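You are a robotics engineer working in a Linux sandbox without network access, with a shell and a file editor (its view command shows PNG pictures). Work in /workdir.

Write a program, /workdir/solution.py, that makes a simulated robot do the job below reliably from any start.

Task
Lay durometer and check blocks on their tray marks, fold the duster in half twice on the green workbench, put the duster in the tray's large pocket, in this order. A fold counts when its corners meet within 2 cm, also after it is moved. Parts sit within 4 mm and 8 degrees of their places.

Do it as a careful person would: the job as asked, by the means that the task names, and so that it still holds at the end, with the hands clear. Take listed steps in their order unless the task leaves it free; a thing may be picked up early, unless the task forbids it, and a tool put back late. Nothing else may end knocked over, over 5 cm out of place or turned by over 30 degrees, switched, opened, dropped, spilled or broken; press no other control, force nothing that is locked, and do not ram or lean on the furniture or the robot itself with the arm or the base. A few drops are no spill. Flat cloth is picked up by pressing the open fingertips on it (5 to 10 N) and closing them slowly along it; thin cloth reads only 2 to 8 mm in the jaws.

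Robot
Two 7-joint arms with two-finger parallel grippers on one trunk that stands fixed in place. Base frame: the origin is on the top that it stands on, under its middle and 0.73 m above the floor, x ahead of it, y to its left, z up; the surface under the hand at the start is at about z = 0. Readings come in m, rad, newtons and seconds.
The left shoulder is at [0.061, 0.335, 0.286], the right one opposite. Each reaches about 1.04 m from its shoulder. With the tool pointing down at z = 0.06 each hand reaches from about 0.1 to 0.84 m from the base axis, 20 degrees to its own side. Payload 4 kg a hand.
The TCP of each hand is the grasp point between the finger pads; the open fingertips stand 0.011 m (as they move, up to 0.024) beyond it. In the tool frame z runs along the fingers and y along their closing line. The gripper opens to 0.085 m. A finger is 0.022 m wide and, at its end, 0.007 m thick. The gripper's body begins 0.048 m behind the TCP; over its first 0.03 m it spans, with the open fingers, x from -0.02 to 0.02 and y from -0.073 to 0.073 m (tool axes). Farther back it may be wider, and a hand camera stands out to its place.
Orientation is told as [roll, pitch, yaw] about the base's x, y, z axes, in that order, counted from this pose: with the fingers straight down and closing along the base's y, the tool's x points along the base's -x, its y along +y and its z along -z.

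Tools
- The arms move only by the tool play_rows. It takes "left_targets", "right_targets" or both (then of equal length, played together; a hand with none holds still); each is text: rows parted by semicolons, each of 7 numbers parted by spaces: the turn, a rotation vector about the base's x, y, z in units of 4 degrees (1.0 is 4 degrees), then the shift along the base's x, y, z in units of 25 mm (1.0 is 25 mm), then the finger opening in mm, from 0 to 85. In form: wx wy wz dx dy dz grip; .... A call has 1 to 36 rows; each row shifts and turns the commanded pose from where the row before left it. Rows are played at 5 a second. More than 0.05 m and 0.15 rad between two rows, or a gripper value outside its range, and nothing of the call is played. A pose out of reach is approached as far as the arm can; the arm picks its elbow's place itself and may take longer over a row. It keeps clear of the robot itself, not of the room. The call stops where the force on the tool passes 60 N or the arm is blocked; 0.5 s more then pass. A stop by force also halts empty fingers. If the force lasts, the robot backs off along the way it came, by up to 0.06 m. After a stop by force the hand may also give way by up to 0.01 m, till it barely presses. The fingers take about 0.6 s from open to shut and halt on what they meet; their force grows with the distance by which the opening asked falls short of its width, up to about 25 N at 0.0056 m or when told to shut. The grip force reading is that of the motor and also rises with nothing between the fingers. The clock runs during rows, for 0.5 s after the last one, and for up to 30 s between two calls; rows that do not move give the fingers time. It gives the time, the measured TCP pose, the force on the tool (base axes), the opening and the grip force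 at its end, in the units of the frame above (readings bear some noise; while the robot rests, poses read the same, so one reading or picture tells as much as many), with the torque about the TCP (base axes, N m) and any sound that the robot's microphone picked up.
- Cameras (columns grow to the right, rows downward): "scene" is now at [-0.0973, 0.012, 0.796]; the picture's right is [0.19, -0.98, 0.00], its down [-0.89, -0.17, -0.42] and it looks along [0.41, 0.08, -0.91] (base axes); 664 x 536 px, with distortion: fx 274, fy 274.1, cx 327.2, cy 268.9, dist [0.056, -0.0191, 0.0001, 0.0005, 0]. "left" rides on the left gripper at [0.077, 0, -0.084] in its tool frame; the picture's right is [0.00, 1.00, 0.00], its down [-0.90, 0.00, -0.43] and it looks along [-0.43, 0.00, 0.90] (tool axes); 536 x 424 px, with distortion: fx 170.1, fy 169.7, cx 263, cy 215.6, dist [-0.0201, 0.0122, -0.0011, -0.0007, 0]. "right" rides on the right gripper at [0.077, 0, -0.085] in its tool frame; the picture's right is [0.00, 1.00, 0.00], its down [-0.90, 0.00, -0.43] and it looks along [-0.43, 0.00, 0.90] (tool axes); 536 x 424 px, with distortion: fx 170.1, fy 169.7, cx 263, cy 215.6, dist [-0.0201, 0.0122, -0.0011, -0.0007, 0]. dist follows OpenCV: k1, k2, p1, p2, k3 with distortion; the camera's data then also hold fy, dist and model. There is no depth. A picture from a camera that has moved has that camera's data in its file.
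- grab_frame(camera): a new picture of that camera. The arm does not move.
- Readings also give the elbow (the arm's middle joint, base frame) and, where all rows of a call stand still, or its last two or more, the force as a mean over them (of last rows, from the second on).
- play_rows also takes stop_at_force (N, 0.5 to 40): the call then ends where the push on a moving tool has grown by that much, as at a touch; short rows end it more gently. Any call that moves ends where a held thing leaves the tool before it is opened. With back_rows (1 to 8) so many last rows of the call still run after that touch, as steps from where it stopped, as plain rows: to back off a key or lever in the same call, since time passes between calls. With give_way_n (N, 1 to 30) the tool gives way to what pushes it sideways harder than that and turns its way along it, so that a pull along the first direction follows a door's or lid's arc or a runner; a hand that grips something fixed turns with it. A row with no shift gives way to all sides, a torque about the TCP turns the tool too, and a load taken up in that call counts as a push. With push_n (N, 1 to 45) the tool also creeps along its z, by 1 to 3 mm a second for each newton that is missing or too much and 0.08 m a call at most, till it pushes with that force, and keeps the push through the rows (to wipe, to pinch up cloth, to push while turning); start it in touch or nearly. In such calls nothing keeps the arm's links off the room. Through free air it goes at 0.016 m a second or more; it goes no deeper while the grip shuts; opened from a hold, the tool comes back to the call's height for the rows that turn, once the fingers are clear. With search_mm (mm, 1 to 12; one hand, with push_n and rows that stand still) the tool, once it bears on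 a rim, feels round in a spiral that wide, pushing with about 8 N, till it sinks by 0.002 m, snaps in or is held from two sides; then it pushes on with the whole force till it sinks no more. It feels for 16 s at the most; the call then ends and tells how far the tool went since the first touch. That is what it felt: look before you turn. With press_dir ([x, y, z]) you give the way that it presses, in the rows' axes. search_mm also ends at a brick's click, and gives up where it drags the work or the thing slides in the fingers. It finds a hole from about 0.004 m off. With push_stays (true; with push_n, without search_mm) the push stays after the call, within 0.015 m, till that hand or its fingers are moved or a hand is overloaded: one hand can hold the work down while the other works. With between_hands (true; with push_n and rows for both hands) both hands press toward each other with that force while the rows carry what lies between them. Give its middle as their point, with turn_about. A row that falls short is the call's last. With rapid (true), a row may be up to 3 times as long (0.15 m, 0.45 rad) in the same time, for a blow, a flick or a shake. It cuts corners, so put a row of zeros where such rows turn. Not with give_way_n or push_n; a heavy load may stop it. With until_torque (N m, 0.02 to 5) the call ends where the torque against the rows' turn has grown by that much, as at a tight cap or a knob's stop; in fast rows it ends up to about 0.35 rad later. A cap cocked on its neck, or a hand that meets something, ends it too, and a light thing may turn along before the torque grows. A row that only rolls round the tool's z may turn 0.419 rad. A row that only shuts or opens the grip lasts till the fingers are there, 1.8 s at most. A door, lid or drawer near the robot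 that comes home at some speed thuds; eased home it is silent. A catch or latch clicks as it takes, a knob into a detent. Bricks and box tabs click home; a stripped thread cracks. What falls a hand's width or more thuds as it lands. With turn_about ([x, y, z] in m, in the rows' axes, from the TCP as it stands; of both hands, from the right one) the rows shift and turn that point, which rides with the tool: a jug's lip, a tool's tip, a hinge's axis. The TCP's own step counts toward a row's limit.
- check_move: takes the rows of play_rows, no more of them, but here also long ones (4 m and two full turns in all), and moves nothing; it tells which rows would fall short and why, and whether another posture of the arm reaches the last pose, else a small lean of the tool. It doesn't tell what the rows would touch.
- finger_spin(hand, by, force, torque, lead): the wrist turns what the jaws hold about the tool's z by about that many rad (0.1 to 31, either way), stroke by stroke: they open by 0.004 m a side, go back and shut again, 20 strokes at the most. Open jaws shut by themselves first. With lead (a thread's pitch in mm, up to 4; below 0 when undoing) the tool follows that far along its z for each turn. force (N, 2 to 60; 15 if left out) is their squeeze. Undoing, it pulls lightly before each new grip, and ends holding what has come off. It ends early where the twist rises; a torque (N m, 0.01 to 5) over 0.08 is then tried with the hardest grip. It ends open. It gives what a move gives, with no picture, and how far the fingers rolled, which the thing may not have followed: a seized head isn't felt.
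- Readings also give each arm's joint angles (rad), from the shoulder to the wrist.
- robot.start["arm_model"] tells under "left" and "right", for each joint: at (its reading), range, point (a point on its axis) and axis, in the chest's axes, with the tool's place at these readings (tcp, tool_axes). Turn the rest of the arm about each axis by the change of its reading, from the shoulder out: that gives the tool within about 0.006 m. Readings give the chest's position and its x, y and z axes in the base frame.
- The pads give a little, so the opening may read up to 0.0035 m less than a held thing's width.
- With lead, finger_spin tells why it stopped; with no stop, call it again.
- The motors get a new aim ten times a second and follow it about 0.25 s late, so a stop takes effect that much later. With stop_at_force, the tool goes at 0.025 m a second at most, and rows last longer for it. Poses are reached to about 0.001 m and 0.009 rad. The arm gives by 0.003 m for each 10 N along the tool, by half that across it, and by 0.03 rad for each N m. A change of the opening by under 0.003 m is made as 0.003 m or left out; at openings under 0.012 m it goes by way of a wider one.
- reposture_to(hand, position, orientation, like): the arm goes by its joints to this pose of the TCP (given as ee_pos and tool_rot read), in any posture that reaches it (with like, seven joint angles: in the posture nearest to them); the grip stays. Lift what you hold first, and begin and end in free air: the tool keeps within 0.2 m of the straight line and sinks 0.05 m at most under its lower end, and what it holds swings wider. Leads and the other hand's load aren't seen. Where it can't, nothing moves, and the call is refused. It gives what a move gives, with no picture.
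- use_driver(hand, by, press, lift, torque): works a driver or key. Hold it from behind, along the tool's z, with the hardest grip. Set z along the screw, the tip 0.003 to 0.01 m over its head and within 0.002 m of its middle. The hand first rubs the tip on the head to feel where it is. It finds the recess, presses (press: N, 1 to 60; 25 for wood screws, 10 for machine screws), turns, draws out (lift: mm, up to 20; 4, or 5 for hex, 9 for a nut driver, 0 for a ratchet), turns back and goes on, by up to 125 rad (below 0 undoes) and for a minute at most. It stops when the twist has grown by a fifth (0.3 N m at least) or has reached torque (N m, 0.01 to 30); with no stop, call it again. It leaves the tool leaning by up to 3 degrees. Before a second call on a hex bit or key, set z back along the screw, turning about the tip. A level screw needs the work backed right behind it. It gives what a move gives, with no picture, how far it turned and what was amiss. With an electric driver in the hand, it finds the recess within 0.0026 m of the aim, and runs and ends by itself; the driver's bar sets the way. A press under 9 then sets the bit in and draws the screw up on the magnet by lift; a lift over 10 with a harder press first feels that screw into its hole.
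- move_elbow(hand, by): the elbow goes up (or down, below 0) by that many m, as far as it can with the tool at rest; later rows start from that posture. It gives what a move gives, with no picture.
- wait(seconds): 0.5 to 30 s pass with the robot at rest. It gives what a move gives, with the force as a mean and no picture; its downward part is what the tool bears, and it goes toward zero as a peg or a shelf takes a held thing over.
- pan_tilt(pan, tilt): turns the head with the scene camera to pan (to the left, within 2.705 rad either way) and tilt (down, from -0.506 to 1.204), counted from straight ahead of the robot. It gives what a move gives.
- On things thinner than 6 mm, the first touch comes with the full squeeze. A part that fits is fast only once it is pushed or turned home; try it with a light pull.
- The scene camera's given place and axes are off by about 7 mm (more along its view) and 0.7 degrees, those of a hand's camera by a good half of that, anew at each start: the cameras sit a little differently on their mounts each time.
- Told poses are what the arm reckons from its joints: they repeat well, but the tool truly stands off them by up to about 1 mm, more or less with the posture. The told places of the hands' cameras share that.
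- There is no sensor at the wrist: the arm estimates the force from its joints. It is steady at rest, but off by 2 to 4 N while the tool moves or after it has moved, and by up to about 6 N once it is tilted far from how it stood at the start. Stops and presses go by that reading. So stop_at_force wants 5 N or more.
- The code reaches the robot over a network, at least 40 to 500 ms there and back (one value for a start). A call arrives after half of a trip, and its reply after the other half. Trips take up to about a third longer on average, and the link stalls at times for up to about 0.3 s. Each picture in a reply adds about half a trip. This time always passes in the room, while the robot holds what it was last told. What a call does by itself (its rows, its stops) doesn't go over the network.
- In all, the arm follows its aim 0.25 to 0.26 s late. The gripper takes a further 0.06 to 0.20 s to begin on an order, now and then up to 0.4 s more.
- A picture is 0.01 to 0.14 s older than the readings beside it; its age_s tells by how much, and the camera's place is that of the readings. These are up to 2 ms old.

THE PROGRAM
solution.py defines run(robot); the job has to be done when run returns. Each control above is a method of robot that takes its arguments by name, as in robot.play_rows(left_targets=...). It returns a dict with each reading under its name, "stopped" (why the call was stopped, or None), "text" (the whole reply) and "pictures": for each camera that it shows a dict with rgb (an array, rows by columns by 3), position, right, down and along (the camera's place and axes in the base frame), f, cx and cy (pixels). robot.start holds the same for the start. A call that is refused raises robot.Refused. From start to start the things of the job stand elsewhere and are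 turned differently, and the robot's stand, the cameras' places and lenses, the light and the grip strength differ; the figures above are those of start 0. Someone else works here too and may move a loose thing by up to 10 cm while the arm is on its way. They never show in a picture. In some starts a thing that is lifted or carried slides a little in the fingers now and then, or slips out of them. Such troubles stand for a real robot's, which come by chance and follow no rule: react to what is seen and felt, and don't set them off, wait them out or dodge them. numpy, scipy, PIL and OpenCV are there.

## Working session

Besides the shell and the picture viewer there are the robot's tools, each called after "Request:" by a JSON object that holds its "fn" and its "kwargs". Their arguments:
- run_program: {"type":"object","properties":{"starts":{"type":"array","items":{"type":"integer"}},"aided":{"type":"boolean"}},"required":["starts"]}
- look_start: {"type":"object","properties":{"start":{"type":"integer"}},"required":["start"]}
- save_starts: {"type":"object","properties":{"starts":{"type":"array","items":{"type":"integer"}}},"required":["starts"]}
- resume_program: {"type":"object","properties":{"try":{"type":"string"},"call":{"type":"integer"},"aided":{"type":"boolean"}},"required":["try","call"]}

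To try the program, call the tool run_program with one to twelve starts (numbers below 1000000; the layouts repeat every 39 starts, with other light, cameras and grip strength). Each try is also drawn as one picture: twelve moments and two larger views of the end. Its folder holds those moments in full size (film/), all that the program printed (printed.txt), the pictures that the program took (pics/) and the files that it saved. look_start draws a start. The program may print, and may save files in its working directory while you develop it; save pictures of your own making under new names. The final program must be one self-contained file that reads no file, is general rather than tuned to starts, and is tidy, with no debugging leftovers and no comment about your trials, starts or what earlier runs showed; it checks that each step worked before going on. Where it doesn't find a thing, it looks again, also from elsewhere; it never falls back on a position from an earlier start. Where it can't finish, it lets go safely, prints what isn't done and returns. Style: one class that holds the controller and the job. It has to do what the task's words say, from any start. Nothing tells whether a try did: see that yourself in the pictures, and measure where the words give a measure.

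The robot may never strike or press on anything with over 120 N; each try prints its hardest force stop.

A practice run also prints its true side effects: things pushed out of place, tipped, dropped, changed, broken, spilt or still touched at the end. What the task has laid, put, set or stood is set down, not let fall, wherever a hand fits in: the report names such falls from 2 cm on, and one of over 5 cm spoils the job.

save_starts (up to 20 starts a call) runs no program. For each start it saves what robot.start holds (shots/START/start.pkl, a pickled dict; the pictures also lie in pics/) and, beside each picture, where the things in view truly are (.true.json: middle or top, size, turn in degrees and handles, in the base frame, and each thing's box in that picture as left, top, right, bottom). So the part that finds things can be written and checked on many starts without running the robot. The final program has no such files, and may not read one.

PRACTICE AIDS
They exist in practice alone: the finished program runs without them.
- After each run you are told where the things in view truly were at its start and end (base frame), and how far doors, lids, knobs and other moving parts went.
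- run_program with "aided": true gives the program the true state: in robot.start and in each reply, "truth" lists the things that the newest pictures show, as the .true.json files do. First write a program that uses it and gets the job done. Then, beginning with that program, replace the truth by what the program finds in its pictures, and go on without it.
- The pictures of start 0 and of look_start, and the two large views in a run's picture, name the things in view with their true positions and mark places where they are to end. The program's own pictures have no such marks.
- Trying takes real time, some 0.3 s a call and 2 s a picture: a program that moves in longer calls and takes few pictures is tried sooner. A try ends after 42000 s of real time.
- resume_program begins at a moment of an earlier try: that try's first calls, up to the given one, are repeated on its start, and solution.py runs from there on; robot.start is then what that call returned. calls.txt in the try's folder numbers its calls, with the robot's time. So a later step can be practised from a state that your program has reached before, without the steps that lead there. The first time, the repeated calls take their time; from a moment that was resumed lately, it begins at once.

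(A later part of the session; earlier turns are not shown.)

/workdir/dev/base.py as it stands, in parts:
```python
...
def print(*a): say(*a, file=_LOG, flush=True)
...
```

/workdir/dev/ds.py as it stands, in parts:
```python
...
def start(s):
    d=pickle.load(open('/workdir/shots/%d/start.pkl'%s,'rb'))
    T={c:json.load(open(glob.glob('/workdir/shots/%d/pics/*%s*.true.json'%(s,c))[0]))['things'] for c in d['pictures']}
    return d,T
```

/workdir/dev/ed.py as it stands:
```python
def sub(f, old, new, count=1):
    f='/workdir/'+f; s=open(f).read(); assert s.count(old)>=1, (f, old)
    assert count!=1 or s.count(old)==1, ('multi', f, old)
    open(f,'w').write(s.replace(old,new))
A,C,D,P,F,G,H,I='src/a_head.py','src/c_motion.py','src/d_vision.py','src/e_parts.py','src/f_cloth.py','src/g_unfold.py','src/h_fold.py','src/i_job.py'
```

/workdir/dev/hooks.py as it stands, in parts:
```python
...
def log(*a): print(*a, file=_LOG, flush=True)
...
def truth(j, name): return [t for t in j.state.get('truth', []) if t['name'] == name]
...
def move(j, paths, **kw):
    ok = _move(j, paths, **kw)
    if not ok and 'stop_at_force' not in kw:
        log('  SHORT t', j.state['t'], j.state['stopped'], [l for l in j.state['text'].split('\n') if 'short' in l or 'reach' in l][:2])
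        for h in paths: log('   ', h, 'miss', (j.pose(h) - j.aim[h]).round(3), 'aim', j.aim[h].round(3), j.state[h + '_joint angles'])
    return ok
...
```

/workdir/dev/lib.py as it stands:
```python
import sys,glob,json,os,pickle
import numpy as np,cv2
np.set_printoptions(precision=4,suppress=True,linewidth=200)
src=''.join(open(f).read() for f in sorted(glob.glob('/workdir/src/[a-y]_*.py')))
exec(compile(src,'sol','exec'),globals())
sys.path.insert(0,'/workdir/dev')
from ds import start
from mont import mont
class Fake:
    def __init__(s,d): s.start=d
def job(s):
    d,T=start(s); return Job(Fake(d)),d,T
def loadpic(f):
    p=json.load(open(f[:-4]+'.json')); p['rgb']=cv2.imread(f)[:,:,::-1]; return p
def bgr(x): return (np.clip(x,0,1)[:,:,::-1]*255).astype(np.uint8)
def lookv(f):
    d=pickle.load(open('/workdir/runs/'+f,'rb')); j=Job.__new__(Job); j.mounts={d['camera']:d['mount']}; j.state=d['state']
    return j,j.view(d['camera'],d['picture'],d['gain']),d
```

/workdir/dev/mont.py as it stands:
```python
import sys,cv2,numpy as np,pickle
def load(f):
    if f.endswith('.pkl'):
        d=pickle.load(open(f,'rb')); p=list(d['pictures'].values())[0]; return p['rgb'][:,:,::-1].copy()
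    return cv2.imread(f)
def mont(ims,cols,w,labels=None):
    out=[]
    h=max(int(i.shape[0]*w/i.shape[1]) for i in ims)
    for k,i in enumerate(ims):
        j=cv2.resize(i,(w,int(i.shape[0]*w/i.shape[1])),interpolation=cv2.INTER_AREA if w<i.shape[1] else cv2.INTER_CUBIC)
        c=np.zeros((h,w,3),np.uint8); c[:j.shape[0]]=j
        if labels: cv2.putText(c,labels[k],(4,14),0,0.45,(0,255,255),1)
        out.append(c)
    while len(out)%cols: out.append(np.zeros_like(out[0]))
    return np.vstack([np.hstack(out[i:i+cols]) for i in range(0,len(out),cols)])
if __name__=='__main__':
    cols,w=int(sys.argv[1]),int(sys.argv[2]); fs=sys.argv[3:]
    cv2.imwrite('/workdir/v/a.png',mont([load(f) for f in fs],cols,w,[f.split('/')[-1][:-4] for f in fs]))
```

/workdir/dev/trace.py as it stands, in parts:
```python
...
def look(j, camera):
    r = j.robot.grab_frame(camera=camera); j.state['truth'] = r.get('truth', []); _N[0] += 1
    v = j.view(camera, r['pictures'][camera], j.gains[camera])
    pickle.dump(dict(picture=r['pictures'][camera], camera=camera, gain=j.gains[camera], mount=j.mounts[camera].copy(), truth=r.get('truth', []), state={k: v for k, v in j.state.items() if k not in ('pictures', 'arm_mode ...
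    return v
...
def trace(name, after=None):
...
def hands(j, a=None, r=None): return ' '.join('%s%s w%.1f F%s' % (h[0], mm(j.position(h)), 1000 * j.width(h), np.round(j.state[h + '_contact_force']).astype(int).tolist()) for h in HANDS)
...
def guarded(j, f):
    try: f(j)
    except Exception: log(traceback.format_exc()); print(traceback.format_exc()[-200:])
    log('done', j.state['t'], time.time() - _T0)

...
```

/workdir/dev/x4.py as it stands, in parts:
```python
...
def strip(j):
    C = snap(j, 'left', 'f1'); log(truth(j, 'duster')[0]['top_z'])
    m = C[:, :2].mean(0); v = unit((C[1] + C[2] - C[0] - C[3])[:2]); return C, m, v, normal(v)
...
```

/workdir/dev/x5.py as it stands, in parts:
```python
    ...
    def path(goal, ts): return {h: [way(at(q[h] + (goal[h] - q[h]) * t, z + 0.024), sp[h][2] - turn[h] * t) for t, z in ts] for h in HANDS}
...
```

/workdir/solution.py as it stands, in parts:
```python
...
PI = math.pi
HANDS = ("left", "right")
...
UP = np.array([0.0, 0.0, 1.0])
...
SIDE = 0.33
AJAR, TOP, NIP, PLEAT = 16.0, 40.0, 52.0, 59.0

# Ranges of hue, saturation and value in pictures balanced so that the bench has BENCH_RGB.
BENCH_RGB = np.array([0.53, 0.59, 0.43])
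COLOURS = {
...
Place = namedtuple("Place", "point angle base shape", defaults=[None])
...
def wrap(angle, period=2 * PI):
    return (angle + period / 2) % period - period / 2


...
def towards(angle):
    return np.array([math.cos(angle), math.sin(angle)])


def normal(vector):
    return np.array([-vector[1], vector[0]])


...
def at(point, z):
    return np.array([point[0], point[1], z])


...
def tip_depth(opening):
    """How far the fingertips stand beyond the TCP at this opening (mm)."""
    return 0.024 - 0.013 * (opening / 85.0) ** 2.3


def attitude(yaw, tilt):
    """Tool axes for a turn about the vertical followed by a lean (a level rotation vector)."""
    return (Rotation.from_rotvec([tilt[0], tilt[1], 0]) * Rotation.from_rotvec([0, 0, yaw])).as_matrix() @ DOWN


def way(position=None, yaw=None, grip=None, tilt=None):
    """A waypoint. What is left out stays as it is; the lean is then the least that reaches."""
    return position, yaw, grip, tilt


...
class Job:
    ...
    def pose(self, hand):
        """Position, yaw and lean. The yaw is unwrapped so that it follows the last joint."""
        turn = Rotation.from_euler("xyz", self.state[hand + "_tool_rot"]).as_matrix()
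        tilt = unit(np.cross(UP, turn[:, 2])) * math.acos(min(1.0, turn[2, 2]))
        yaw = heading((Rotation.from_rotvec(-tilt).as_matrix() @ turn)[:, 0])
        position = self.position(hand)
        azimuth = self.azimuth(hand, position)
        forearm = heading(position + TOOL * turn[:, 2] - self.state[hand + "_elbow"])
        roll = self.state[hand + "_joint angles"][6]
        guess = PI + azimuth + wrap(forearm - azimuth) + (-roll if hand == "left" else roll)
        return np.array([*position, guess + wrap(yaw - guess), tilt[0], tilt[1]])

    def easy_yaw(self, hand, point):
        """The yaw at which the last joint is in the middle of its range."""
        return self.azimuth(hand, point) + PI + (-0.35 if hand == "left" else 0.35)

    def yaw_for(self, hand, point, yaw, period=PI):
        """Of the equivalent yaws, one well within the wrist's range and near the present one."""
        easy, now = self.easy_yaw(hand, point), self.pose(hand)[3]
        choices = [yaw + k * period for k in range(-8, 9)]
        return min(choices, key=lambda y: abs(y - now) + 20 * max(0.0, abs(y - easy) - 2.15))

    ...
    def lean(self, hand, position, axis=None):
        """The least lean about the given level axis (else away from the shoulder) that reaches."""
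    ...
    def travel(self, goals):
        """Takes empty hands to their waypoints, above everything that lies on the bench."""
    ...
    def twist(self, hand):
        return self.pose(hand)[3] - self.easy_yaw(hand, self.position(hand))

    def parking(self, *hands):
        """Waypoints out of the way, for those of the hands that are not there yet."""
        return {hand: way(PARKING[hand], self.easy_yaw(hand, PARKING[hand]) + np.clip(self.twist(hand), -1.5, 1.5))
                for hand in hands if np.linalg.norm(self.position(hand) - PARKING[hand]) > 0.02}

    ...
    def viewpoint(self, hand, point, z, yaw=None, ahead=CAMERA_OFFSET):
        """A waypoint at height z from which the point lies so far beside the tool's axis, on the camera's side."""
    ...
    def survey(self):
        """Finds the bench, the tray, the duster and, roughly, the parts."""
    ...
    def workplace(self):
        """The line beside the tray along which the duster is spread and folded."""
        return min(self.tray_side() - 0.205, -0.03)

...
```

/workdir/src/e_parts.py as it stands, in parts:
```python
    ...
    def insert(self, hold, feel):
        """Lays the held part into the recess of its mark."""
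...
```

View /workdir/v/a.png

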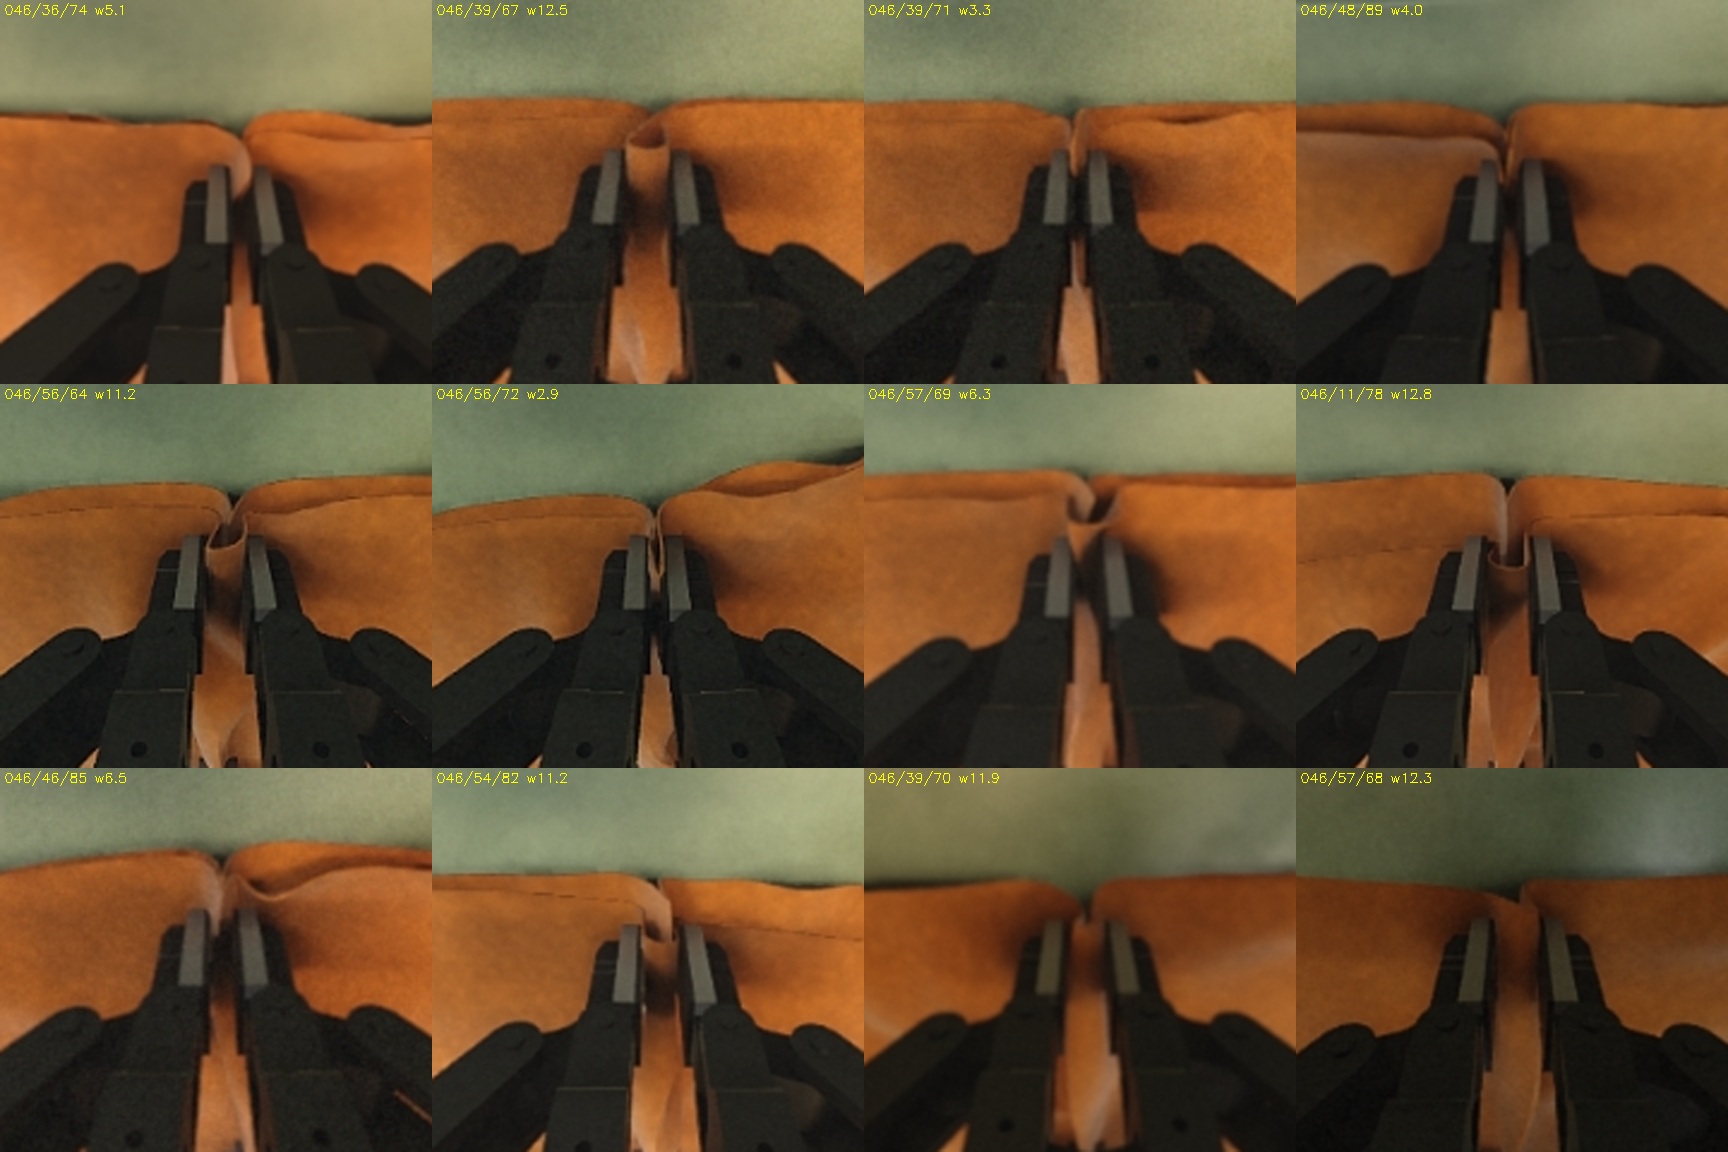

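```bash
cd /workdir
cp -r src dev/src_046; cd dev; python3 - <<'E'
from lib import *
j,d,T=job(0)
m=d['arm_model']
for h in m:
    print(h)
    for k,v in m[h].items():
        if isinstance(v,list) and isinstance(v[0],dict):
            for q in v: print('  ',q)
        else: print('  ',k,v)
print([ (t['name'],t.get('centre'),t.get('size')) for t in T] if isinstance(T,list) else {k:[(t['name'],t.get('centre'),t.get('size')) for t in v] for k,v in T.items()})
E
cat u2.py; cat ds.py
```

```text
left
   at [0.20508, 0.43895, -0.50073, 1.51669, 0.21712, 1.24285, 2.40489]
   range [[-3.05433, 3.05433], [-2.19911, 2.19911], [-3.05433, 3.05433], [0.03491, 2.53073], [-3.05433, 3.05433], [-2.04204, 2.04204], [-3.05433, 3.05433]]
   point [[0.06, 0.33, -0.1283], [0.0611, 0.3353, 0.0], [0.1499, 0.3233, 0.1905], [0.2336, 0.3002, 0.3822], [0.3759, 0.1628, 0.3162], [0.4501, 0.0954, 0.2819], [0.4498, 0.0954, 0.1145]]
   axis [[0.0, 0.0, -1.0], [0.2036, 0.9791, 0.0], [0.416, -0.0865, 0.9052], [0.6041, 0.7704, -0.204], [0.7012, -0.6355, -0.3232], [0.6714, 0.7411, -0.0002], [-0.001, 0.0007, -1.0]]
   slides [False, False, False, False, False, False, False]
   tcp [0.4496, 0.0955, -0.0276]
   tool_axes [[-1.0, -0.0005, 0.001], [-0.0005, 1.0, 0.0007], [-0.001, 0.0007, -1.0]]
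right
   at [-0.7381, 0.64926, -1.47288, 1.57254, 0.64717, 1.50936, 2.38587]
   range [[-3.05433, 3.05433], [-2.19911, 2.19911], [-3.05433, 3.05433], [0.03491, 2.53073], [-3.05433, 3.05433], [-2.04204, 2.04204], [-3.05433, 3.05433]]
   point [[0.06, -0.33, -0.1283], [0.0564, -0.334, 0.0], [0.1462, -0.4243, 0.1676], [0.237, -0.506, 0.339], [0.385, -0.3594, 0.3303], [0.4619, -0.2868, 0.3239], [0.4619, -0.2866, 0.1564]]
   axis [[0.0, 0.0, 1.0], [0.6728, 0.7398, 0.0], [-0.4472, 0.4067, -0.7966], [-0.5208, 0.6057, 0.6016], [-0.7264, -0.6846, 0.0604], [-0.6859, 0.7277, -0.0003], [-0.001, -0.0005, 1.0]]
   slides [False, False, False, False, False, False, False]
   tcp [0.4621, -0.2865, 0.0144]
   tool_axes [[-1.0, 0.0, -0.001], [0.0, 1.0, 0.0005], [0.001, 0.0005, -1.0]]
{'scene': [('dial durometer', [0.496, -0.39, 0.012], [0.103, 0.05, 0.024]), ('check block', [0.186, -0.348, 0.01], [0.03, 0.03, 0.02]), ('check block', [0.278, -0.361, 0.01], [0.03, 0.03, 0.02]), ('check block', [0.503, -0.263, 0.01], [0.03, 0.03, 0.02]), ('duster', [0.424, -0.053, 0.02], None), ('green workbench', None, [1.105, 0.68]), ("tray's large pocket", None, [0.234, 0.208]), ('wooden kit tray', [0.41, 0.345, 0.015], [0.25, 0.31, 0.03])], 'right': [('dial durometer', [0.496, -0.39, 0.012], [0.103, 0.05, 0.024]), ('check block', [0.186, -0.348, 0.01], [0.03, 0.03, 0.02]), ('check block', [0.278, -0.361, 0.01], [0.03, 0.03, 0.02]), ('check block', [0.503, -0.263, 0.01], [0.03, 0.03, 0.02]), ('duster', [0.424, -0.053, 0.02], None), ('green workbench', None, [1.105, 0.68]), ("tray's large pocket", None, [0.234, 0.208]), ('wooden kit tray', [0.41, 0.345, 0.015], [0.25, 0.31, 0.03])], 'left': [('dial durometer', [0.496, -0.39, 0.012], [0.103, 0.05, 0.024]), ('check block', [0.186, -0.348, 0.01], [0.03, 0.03,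 0.02]), ('check block', [0.278, -0.361, 0.01], [0.03, 0.03, 0.02]), ('check block', [0.503, -0.263, 0.01], [0.03, 0.03, 0.02]), ('duster', [0.424, -0.053, 0.02], None), ('green workbench', None, [1.105, 0.68]), ("tray's large pocket", None, [0.234, 0.208]), ('wooden kit tray', [0.41, 0.345, 0.015], [0.25, 0.31, 0.03])]}
_unhand = Job.unhand
def unhand(j, *h, **k):
    peek(j, h[0], 'before unhand'); _unhand(j, *h, **k)
Job.unhand = unhand
_over = Job.lay_over
def lay_over(j, *a):
    peek(j, 'left', 'before over'); _over(j, *a)
Job.lay_over = lay_over
def folds(j):
    j.stow(j.fold_again(j.fold_once(j.spread_out())))
    j.look_at('left', j.in_tray(POCKET), 0.15); peek(j, 'left', 'END')
def everything(j):
    k = int(abs(j.robot.start['left_ee_pos'][0]) * 1e4 + abs(j.robot.start['right_ee_pos'][1]) * 1e4)
    j.survey()
    if not PARTS: j.mounts.update({h: np.array(v) for h, v in MOUNTS[k].items()})
    j.lay_parts() if PARTS else clear_parts(j)
    log('PARTS DONE', variant(k)); limit(j, LIMIT)
    try: return folds(j)
    except Setback as e: log('SETBACK', e); j.put_down()
def run(robot): guarded(Job(robot), everything)
def clear_parts(j):
    "dev only: moves the parts aside by their true places"
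    T = [t for t in j.robot.start.get('truth', []) if t['name'] in ('check block', 'dial durometer')]
    T = list({tuple(np.round(t['centre'][:2], 2)): t for t in T}.values())
    T = [t for t in T if t['centre'][1] > j.workplace() - 0.40]
    j.travel(j.parking('left'))
    for k, t in enumerate(T):
        name = 'durometer' if t['name'][0] == 'd' else 'red'; p = np.array(t['centre'][:2]); a = math.radians(t['yaw'])
        yaw = j.yaw_for('right', p, a, PI if name == 'durometer' else PI / 2)
        tilt = j.lean('right', at(p, 0.03)); axes = attitude(yaw, tilt)
        g = at(p, 0.008) - axes[:, 2] * 0.02
        j.travel({'right': way(g + 0.07 * UP, yaw, 60, tilt)})
        j.move({'right': [way(g, tilt=tilt), way(grip=0), way(), way()]})
        out = np.array([0.16 + 0.07 * k, min(j.workplace() - 0.52, -0.62)])
        j.move({'right': [way(g + 0.06 * UP, tilt=tilt), way(at(out, 0.06), j.easy_yaw('right', out) + j.twist('right')), way(at(out, 0.035)), way(grip=60), way(), way(at(out, .11))]}, step=0.049)
MOUNTS = {6221: {'left': [-0.0021, 0.0028, 0.0048, 0.0019, 0.0025, 0.0017], 'right': [0.0015, -0.0025, 0.0029, -0.0019, -0.002, -0.0008]}, 7113: {'left': [0.0023, -0.0021, 0.0041, 0.0051, 0.0018, -0.0022], 'right': [0.0003, 0.0012, -0.0035, -0.0014, -0.0069, 0.0031]}, 6975: {'left': [-0.0056, 0.005, 0.0049, 0.007, -0.0032, 0.0061], 'right': [0.0035, -0.0009, -0.0006, -0.0003, -0.0031, 0.0044]}, 8983: {'left': [-0.0003, 0.0002, -0.0035, 0.0022, -0.006, 0.0058], 'right': [0.0032, 0.0001, -0.0026, 0.0018, -0.0034, 0.0013]}, 7383: {'left': [0.0, 0.0022, 0.0034, 0.0032, -0.0026, -0.0006], 'right': [0.0006, 0.0018, -0.0013, -0.0005, 0.0008, 0.0006]}, 5458: {'left': [0.0015, 0.0035, -0.0023, -0.0037, 0.0045, -0.0017], 'right': [0.0001, 0.0007, -0.0033, 0.0011, -0.0015,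 0.0008]}, 8931: {'left': [-0.0002, 0.0008, 0.0008, -0.0065, 0.001, -0.0007], 'right': [0.0015, 0.0006, 0.0022, 0.0023, -0.0077, 0.0057]}, 9849: {'left': [0.0023, -0.0046, 0.0018, -0.0114, -0.0007, 0.0005], 'right': [0.0011, 0.0007, -0.0042, -0.0006, -0.0016, -0.0]}, 10459: {'left': [-0.0033, -0.0016, 0.0027, 0.0015, 0.0033, 0.0038]}, 7514: {'left': [-0.0014, 0.0022, -0.0046, 0.001, -0.0004, 0.0016], 'right': [0.0007, 0.0001, 0.0075, 0.0007, 0.0042, -0.0008]}, 10234: {'left': [0.0001, -0.0025, -0.006, -0.0064, -0.0056, 0.0064], 'right': [0.0007, 0.0, 0.0012, 0.0022, -0.0005, 0.0018]}, 7441: {'left': [-0.0023, 0.0007, 0.0092, 0.0036, 0.0039, 0.0003], 'right': [-0.0011, 0.002, 0.0037, 0.0036, 0.0007, 0.0013]}}
import sys,json,glob,pickle,numpy as np,cv2
sys.path.insert(0,'/workdir/dev')
def start(s):
    d=pickle.load(open('/workdir/shots/%d/start.pkl'%s,'rb'))
    T={c:json.load(open(glob.glob('/workdir/shots/%d/pics/*%s*.true.json'%(s,c))[0]))['things'] for c in d['pictures']}
    return d,T
```

View /workdir/start0/pics/000_scene.png

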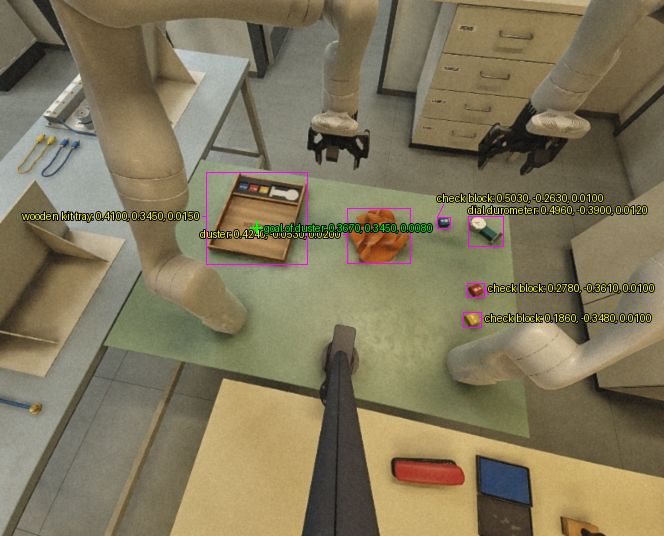

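```bash
cd /workdir; head -20 runs/046_start39/calls.txt; wc -l runs/046_start39/calls.txt; ls runs/045*; ls runs | tail -30; for s in 0 1 2 3 4 5 6 7 8 9 10 11 12; do python3 - <<E
import sys; sys.path.insert(0,'/workdir/dev')
from ds import start
d,T=start($s)
t=[t for t in T['scene'] if t['name']=='wooden kit tray']
p=[t['centre'][:2] for t in T['scene'] if t['name'] in('check block','dial durometer')]
print($s, t[0]['centre'] if t else None, int(abs(d['left_ee_pos'][0])*1e4+abs(d['right_ee_pos'][1])*1e4), d['chest axes'][0] if 'chest axes' in d else [k for k in d if 'chest' in k], p)
E
done; python3 - <<E
import sys; sys.path.insert(0,'/workdir/dev')
from ds import start
d,T=start(1); print([t for t in T['scene'] if 'bench' in t['name']])
d,T=start(3); print([t for t in T['scene'] if 'bench' in t['name']])
E
```

```text
1 3.3 s play_rows
2 3.4 s grab_frame
3 6.2 s play_rows
4 6.3 s grab_frame
5 9.0 s play_rows
6 9.2 s grab_frame
7 11.7 s play_rows
8 11.8 s grab_frame
9 14.4 s play_rows
10 14.6 s grab_frame
11 14.8 s grab_frame
12 15.1 s grab_frame
13 18.1 s play_rows
14 18.2 s grab_frame
15 19.6 s play_rows
16 19.7 s grab_frame
17 25.0 s play_rows
18 25.1 s grab_frame
19 26.5 s play_rows
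20 28.1 s play_rows
257 runs/046_start39/calls.txt
runs/045_start10:
calls.txt
film
film.png
log.txt
look_001.pkl
look_002.pkl
look_003.pkl
look_004.pkl
look_005.pkl
look_006.pkl
look_007.pkl
look_008.pkl
look_009.pkl
look_010.pkl
look_011.pkl
look_012.pkl
look_013.pkl
look_014.pkl
look_015.pkl
look_016.pkl
look_017.pkl
look_018.pkl
look_019.pkl
look_020.pkl
look_021.pkl
look_022.pkl
look_023.pkl
look_024.pkl
look_025.pkl
look_026.pkl
look_027.pkl
look_028.pkl
look_029.pkl
look_030.pkl
pics
printed.txt
solution.py

runs/045_start11:
calls.txt
film
film.png
log.txt
look_001.pkl
look_002.pkl
look_003.pkl
look_004.pkl
look_005.pkl
look_006.pkl
look_007.pkl
look_008.pkl
look_009.pkl
look_010.pkl
look_011.pkl
look_012.pkl
look_013.pkl
look_014.pkl
look_015.pkl
look_016.pkl
look_017.pkl
look_018.pkl
look_019.pkl
look_020.pkl
look_021.pkl
look_022.pkl
look_023.pkl
look_024.pkl
look_025.pkl
look_026.pkl
look_027.pkl
look_028.pkl
look_029.pkl
look_030.pkl
look_031.pkl
pics
printed.txt
solution.py

runs/045_start12:
calls.txt
film
film.png
log.txt
look_001.pkl
look_002.pkl
look_003.pkl
look_004.pkl
look_005.pkl
look_006.pkl
look_007.pkl
look_008.pkl
look_009.pkl
look_010.pkl
look_011.pkl
look_012.pkl
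look_013.pkl
look_014.pkl
look_015.pkl
look_016.pkl
look_017.pkl
look_018.pkl
look_019.pkl
look_020.pkl
look_021.pkl
look_022.pkl
look_023.pkl
look_024.pkl
look_025.pkl
look_026.pkl
look_027.pkl
pics
printed.txt
solution.py

runs/045_start13:
calls.txt
film
film.png
log.txt
look_001.pkl
look_002.pkl
look_003.pkl
look_004.pkl
look_005.pkl
look_006.pkl
look_007.pkl
look_008.pkl
look_009.pkl
look_010.pkl
look_011.pkl
look_012.pkl
look_013.pkl
look_014.pkl
look_015.pkl
look_016.pkl
look_017.pkl
look_018.pkl
look_019.pkl
look_020.pkl
look_021.pkl
look_022.pkl
look_023.pkl
look_024.pkl
look_025.pkl
look_026.pkl
look_027.pkl
look_028.pkl
look_029.pkl
look_030.pkl
look_031.pkl
look_032.pkl
look_033.pkl
look_034.pkl
pics
printed.txt
solution.py

runs/045_start14:
calls.txt
film
film.png
log.txt
look_001.pkl
look_002.pkl
look_003.pkl
look_004.pkl
look_005.pkl
look_006.pkl
look_007.pkl
look_008.pkl
look_009.pkl
look_010.pkl
look_011.pkl
look_012.pkl
look_013.pkl
look_014.pkl
look_015.pkl
look_016.pkl
look_017.pkl
look_018.pkl
look_019.pkl
look_020.pkl
look_021.pkl
look_022.pkl
look_023.pkl
look_024.pkl
look_025.pkl
look_026.pkl
look_027.pkl
look_028.pkl
look_029.pkl
look_030.pkl
look_031.pkl
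look_032.pkl
look_033.pkl
look_034.pkl
look_035.pkl
look_036.pkl
look_037.pkl
look_038.pkl
look_039.pkl
look_040.pkl
pics
printed.txt
solution.py

runs/045_start2:
calls.txt
film
film.png
log.txt
look_001.pkl
look_002.pkl
look_003.pkl
look_004.pkl
look_005.pkl
look_006.pkl
look_007.pkl
look_008.pkl
look_009.pkl
look_010.pkl
look_011.pkl
look_012.pkl
look_013.pkl
look_014.pkl
look_015.pkl
look_016.pkl
look_017.pkl
look_018.pkl
look_019.pkl
look_020.pkl
look_021.pkl
look_022.pkl
look_023.pkl
look_024.pkl
look_025.pkl
look_026.pkl
pics
printed.txt
solution.py

runs/045_start21:
calls.txt
film
film.png
log.txt
look_001.pkl
look_002.pkl
look_003.pkl
look_004.pkl
look_005.pkl
look_006.pkl
look_007.pkl
look_008.pkl
look_009.pkl
look_010.pkl
look_011.pkl
look_012.pkl
look_013.pkl
look_014.pkl
look_015.pkl
look_016.pkl
look_017.pkl
look_018.pkl
look_019.pkl
look_020.pkl
look_021.pkl
look_022.pkl
look_023.pkl
look_024.pkl
look_025.pkl
look_026.pkl
look_027.pkl
pics
printed.txt
solution.py

runs/045_start3:
calls.txt
film
film.png
log.txt
look_001.pkl
look_002.pkl
look_003.pkl
look_004.pkl
look_005.pkl
look_006.pkl
look_007.pkl
look_008.pkl
look_009.pkl
look_010.pkl
look_011.pkl
look_012.pkl
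look_013.pkl
look_014.pkl
look_015.pkl
look_016.pkl
look_017.pkl
look_018.pkl
look_019.pkl
look_020.pkl
look_021.pkl
look_022.pkl
look_023.pkl
look_024.pkl
look_025.pkl
look_026.pkl
look_027.pkl
look_028.pkl
look_029.pkl
look_030.pkl
look_031.pkl
look_032.pkl
look_033.pkl
look_034.pkl
pics
printed.txt
solution.py

runs/045_start36:
calls.txt
film
film.png
log.txt
look_001.pkl
look_002.pkl
look_003.pkl
look_004.pkl
look_005.pkl
look_006.pkl
look_007.pkl
look_008.pkl
look_009.pkl
look_010.pkl
look_011.pkl
look_012.pkl
look_013.pkl
look_014.pkl
look_015.pkl
look_016.pkl
look_017.pkl
look_018.pkl
look_019.pkl
look_020.pkl
look_021.pkl
look_022.pkl
look_023.pkl
look_024.pkl
look_025.pkl
look_026.pkl
look_027.pkl
look_028.pkl
look_029.pkl
look_030.pkl
look_031.pkl
look_032.pkl
look_033.pkl
look_034.pkl
look_035.pkl
look_036.pkl
pics
printed.txt
solution.py

runs/045_start5:
calls.txt
film
film.png
log.txt
look_001.pkl
look_002.pkl
look_003.pkl
look_004.pkl
look_005.pkl
look_006.pkl
look_007.pkl
look_008.pkl
look_009.pkl
look_010.pkl
look_011.pkl
look_012.pkl
look_013.pkl
look_014.pkl
look_015.pkl
look_016.pkl
look_017.pkl
look_018.pkl
look_019.pkl
look_020.pkl
look_021.pkl
look_022.pkl
look_023.pkl
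look_024.pkl
look_025.pkl
look_026.pkl
look_027.pkl
look_028.pkl
look_029.pkl
look_030.pkl
look_031.pkl
look_032.pkl
look_033.pkl
look_034.pkl
pics
printed.txt
solution.py

runs/045_start6:
calls.txt
film
film.png
log.txt
look_001.pkl
look_002.pkl
look_003.pkl
look_004.pkl
look_005.pkl
look_006.pkl
look_007.pkl
look_008.pkl
look_009.pkl
look_010.pkl
look_011.pkl
look_012.pkl
look_013.pkl
look_014.pkl
look_015.pkl
look_016.pkl
look_017.pkl
look_018.pkl
look_019.pkl
look_020.pkl
look_021.pkl
look_022.pkl
look_023.pkl
look_024.pkl
look_025.pkl
look_026.pkl
look_027.pkl
look_028.pkl
look_029.pkl
look_030.pkl
look_031.pkl
look_032.pkl
look_033.pkl
look_034.pkl
look_035.pkl
look_036.pkl
pics
printed.txt
solution.py

runs/045_start8:
calls.txt
film
film.png
log.txt
look_001.pkl
look_002.pkl
look_003.pkl
look_004.pkl
look_005.pkl
look_006.pkl
look_007.pkl
look_008.pkl
look_009.pkl
look_010.pkl
look_011.pkl
look_012.pkl
look_013.pkl
look_014.pkl
look_015.pkl
look_016.pkl
look_017.pkl
look_018.pkl
look_019.pkl
look_020.pkl
look_021.pkl
look_022.pkl
look_023.pkl
look_024.pkl
look_025.pkl
look_026.pkl
look_027.pkl
pics
printed.txt
solution.py
044_start21
044_start3
044_start36
044_start5
044_start6
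044_start8
045_start10
045_start11
045_start12
045_start13
045_start14
045_start2
045_start21
045_start3
045_start36
045_start5
045_start6
045_start8
046_start11
046_start36
046_start39
046_start40
046_start43
046_start46
046_start48
046_start54
046_start55
046_start56
046_start57
046_start58
0 [0.41, 0.345, 0.015] 7357 [1.0, 0.0004, 0.0] [[0.496, -0.39], [0.186, -0.348], [0.278, -0.361], [0.503, -0.263]]
1 [0.41, 0.345, 0.015] 7344 [1.0, 0.0004, 0.0] [[0.224, -0.268], [0.483, -0.281], [0.556, -0.268], [0.372, -0.202]]
2 [0.36, 0.395, 0.015] 5458 [1.0, 0.0004, 0.0] [[0.191, -0.134], [0.419, -0.275], [0.329, -0.188], [0.331, -0.252]]
3 [0.41, 0.145, 0.015] 9849 [1.0, 0.0004, 0.0] [[0.494, -0.393], [0.257, -0.625], [0.347, -0.488], [0.265, -0.446]]
4 None 9881 [1.0, 0.0004, 0.0] [[0.403, -0.268], [0.3, -0.376], [0.396, -0.467], [0.167, -0.357]]
5 [0.36, 0.395, 0.015] 7514 [1.0, 0.0004, 0.0] [[0.396, -0.267], [0.279, -0.371], [0.433, -0.072], [0.513, -0.305]]
6 [0.36, 0.195, 0.015] 10234 [1.0, 0.0, 0.0] [[0.426, -0.451], [0.335, -0.345], [0.472, -0.536], [0.228, -0.381]]
7 [0.41, 0.345, 0.015] 6429 [1.0, 0.0, 0.0] [[0.422, -0.378], [0.534, -0.198], [0.218, -0.328], [0.478, -0.199]]
8 [0.31, 0.395, 0.015] 7441 [1.0, 0.0004, 0.0] [[0.414, -0.071], [0.142, -0.119], [0.343, -0.361], [0.326, -0.256]]
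9 [0.31, 0.345, 0.015] 7332 [1.0, 0.0004, 0.0] [[0.375, -0.397], [0.139, -0.3], [0.428, -0.229], [0.355, -0.21]]
10 [0.31, 0.395, 0.015] 6221 [1.0, 0.0004, 0.0] [[0.272, -0.349], [0.361, -0.084], [0.205, -0.192], [0.203, -0.296]]
11 [0.36, 0.395, 0.015] 7113 [1.0, 0.0, 0.0] [[0.498, -0.263], [0.429, -0.135], [0.326, -0.348], [0.247, -0.256]]
12 [0.36, 0.395, 0.015] 6975 [1.0, 0.0004, 0.0] [[0.463, -0.308], [0.276, -0.277], [0.354, -0.186], [0.322, -0.339]]
[{'name': 'green workbench', 'top': [0.27, 0.083, 0.0], 'size': [1.105, 0.68], 'yaw': 90.0}]
[{'name': 'green workbench', 'top': [0.27, -0.117, 0.0], 'size': [1.105, 0.68], 'yaw': 90.0}]
```

```bash
cd /workdir/dev; cat > ck.py <<'E'

# ---- checkpoints
class Counted:
    def __init__(s, robot, n): s._r, s.n, s.last, s.start, s.Refused = robot, n, n, robot.start, robot.Refused
    def __getattr__(s, name):
        f = getattr(s._r, name)
        def g(**k):
            s.n += 1
            if name == 'play_rows': s.last = s.n
            return f(**k)
        return g
def checkpoint(j, name, **extra):
    d = {k: getattr(j, k) for k in ('bench', 'far_edge', 'mounts', 'gains', 'calibrated', 'grip', 'aim', 'heap')}
    d.update(tray=tuple(j.tray), call=j.robot.last, extra=extra, n=_N[0])
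    with np.printoptions(precision=8, threshold=10000): open('ck_%s.txt' % name, 'w').write(repr(d))
    log('CHECKPOINT', name, 'call', j.robot.last, 'wall %.0f' % (time.time() - _T0))
def restored(robot, text):
    d = eval(text, dict(array=np.array, np=np, float32=np.float32)); j = Job.__new__(Job)
    j.__dict__.update(d); j.tray = Place(*d['tray']); j.robot = Counted(robot, d['call']); j.state = dict(robot.start); j.hold = j.sight = None; j.places = {}; _N[0] = d['n']
    return j
def clear_parts(j):
    T = [t for t in j.robot.start.get('truth', []) if t['name'] in ('check block', 'dial durometer')]
    T = list({tuple(np.round(t['centre'][:2], 2)): t for t in T}.values())
    T = [t for t in T if t['centre'][1] > j.workplace() - 0.40]
    j.travel(j.parking('left'))
    for k, t in enumerate(T):
        name = 'durometer' if t['name'][0] == 'd' else 'red'; p = np.array(t['centre'][:2]); a = math.radians(t['yaw'])
        yaw = j.yaw_for('right', p, a, PI if name == 'durometer' else PI / 2)
        tilt = j.lean('right', at(p, 0.03)); axes = attitude(yaw, tilt)
        g = at(p, 0.008) - axes[:, 2] * 0.02
        j.travel({'right': way(g + 0.07 * UP, yaw, 60, tilt)})
        j.move({'right': [way(g, tilt=tilt), way(grip=0), way(), way()]})
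        out = np.array([0.16 + 0.07 * k, min(j.workplace() - 0.52, -0.62)])
        j.move({'right': [way(g + 0.06 * UP, tilt=tilt), way(at(out, 0.06), j.easy_yaw('right', out) + j.twist('right')), way(at(out, 0.035)), way(grip=60), way(), way(at(out, .11))]}, step=0.049)
def key(j): return int(abs(j.robot.start['left_ee_pos'][0]) * 1e4 + abs(j.robot.start['right_ee_pos'][1]) * 1e4)
def joints(j): return ' '.join('%s%s' % (h[0], np.round(j.state[h + '_joint angles'], 2).tolist()) for h in HANDS)
E
grep '^MOUNTS' u2.py >> ck.py
cat > mk2.sh <<'E'
#!/bin/bash
# mk2.sh exp "extra line" [RUN_start/ck_name]
cd /workdir; (cat src/[a-y]_*.py dev/hooks.py dev/trace.py dev/ck.py dev/$1.py; echo "$2"; [ -n "$3" ] && (echo "CK = '''"; cat runs/$3.txt; echo "'''.strip()")) > solution.py; python3 -m py_compile solution.py; rm -rf __pycache__
[ -n "$3" ] && grep -o "'call': [0-9]*" runs/$3.txt; true
E
chmod +x mk2.sh
python3 - <<'E'
from ed import *
sub(C,'''        guess = PI + azimuth + wrap(forearm - azimuth) + (-roll if hand == "left" else roll)
''','''        guess = PI + azimuth + wrap(forearm - azimuth) + (-roll if hand == "left" else roll)
        guess = self.aim[hand][3] if hand in self.aim and turn[2, 2] < 0.9 else guess
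''')
sub(A,'''AJAR, TOP, NIP, PLEAT = 16.0, 40.0, 52.0, 59.0
''','''AJAR, TOP, NIP, PLEAT = 16.0, 40.0, 52.0, 59.0
OVERHANG, BITE, SPLAY = 0.03, 0.02, 0.26
SENSE = {"left": 1, "right": -1}
''')
E
cat > ../src/h_clamp.py <<'E'

    def sideways(self, hand, tip, slant, opening=0.0, roll=0.0):
        """The waypoint of a hand that points in from its own side, with the lower fingertip at this place."""
        tilt, yaw = -slant * normal(towards(-SENSE[hand] * (PI / 2 + SPLAY))), PI - SENSE[hand] * (SPLAY + roll)
        axes = attitude(yaw, tilt)
        return way(tip + axes[:, 1] * SENSE[hand] * opening / 2000 - axes[:, 2] * tip_depth(opening), yaw, opening, tilt)
E
cat > k1.py <<'E'
def dry(j):
    j.survey(); T = truth(j, 'green workbench')[0]; e = T['top'][0] + 0.34; log('edge', j.far_edge, e, 'work', j.workplace())
    for y, span in ((j.workplace(), 0.29), (j.workplace() - 0.06, 0.29), (j.workplace() + 0.03, 0.125)):
        def S(x, z, slant, w=0, roll=0, out=0): return {h: j.sideways(h, np.array([e + x, y + SENSE[h] * (span / 2 + out), z]), slant, w, roll) for h in HANDS}
        j.travel({h: j.viewpoint(h, np.array([e + 0.02, y + SENSE[h] * max(span / 2 + 0.02, 0.12)]), 0.1, PI - SENSE[h] * PI / 2) for h in HANDS})
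        log('look', hands(j), joints(j))
        for tag, st in (('pre', S(0.03, 0.04, 1.05, 70, 0, 0.05)), ('low', S(0.02, -0.035, 1.05, 70, 0, 0.035)), ('in', S(0.016, -0.035, 1.05, 70)), ('shut', S(0.016, 0.004, 1.05)),
                        ('up', S(0.03, 0.2, 1.05, 0, 1.0)), ('top', S(0.05, 0.355, 1.05, 0, 1.2)), ('down', S(0.05, 0.25, 1.05, 0, 1.2)), ('in1', S(-0.07, 0.175, 1.05, 0, 1.3)), ('in2', S(-0.23, 0.15, 1.05, 0, 1.4)),
                        ('back', S(-0.1, 0.08, 0.9, 0, 0.4)), ('land', S(-0.03, 0.008, 0.8)), ('open', S(-0.03, 0.008, 0.8, 16)), ('out', S(-0.03, 0.03, 0.8, 16, 0, 0.04))):
            t = j.state['t']; ok = j.move(st); log(tag, ok, '%.1f' % (j.state['t'] - t), hands(j), joints(j))
            if tag in ('in', 'back', 'land') and span < 0.2: j.look('scene'); j.look('left')
def run(robot): guarded(Job(Counted(robot, 0)), dry)
E
./mk2.sh k1 ""; cd ..; python3 - <<'E'
import sys; sys.path.insert(0,'dev')
from lib import *
j,d,T=job(0)
for h in HANDS:
    for roll in (0,1.2):
        p,yaw,w,tilt=j.sideways(h,np.zeros(3),1.05,70,roll); print(h,p,attitude(yaw,tilt).T.round(2).tolist())
E
```

```text
left [-0.001  -0.0037  0.0382] [[0.97, -0.26, -0.0], [-0.13, -0.48, 0.87], [-0.22, -0.84, -0.5]]
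left [-0.0297  0.0154  0.0188] [[0.23, -0.54, 0.81], [-0.95, 0.07, 0.31], [-0.22, -0.84, -0.5]]
right [-0.001   0.0037  0.0382] [[0.97, 0.26, -0.0], [0.13, -0.48, -0.87], [-0.22, 0.84, -0.5]]
right [-0.0297 -0.0154  0.0188] [[0.23, 0.54, 0.81], [0.95, 0.07, -0.31], [-0.22, 0.84, -0.5]]
```

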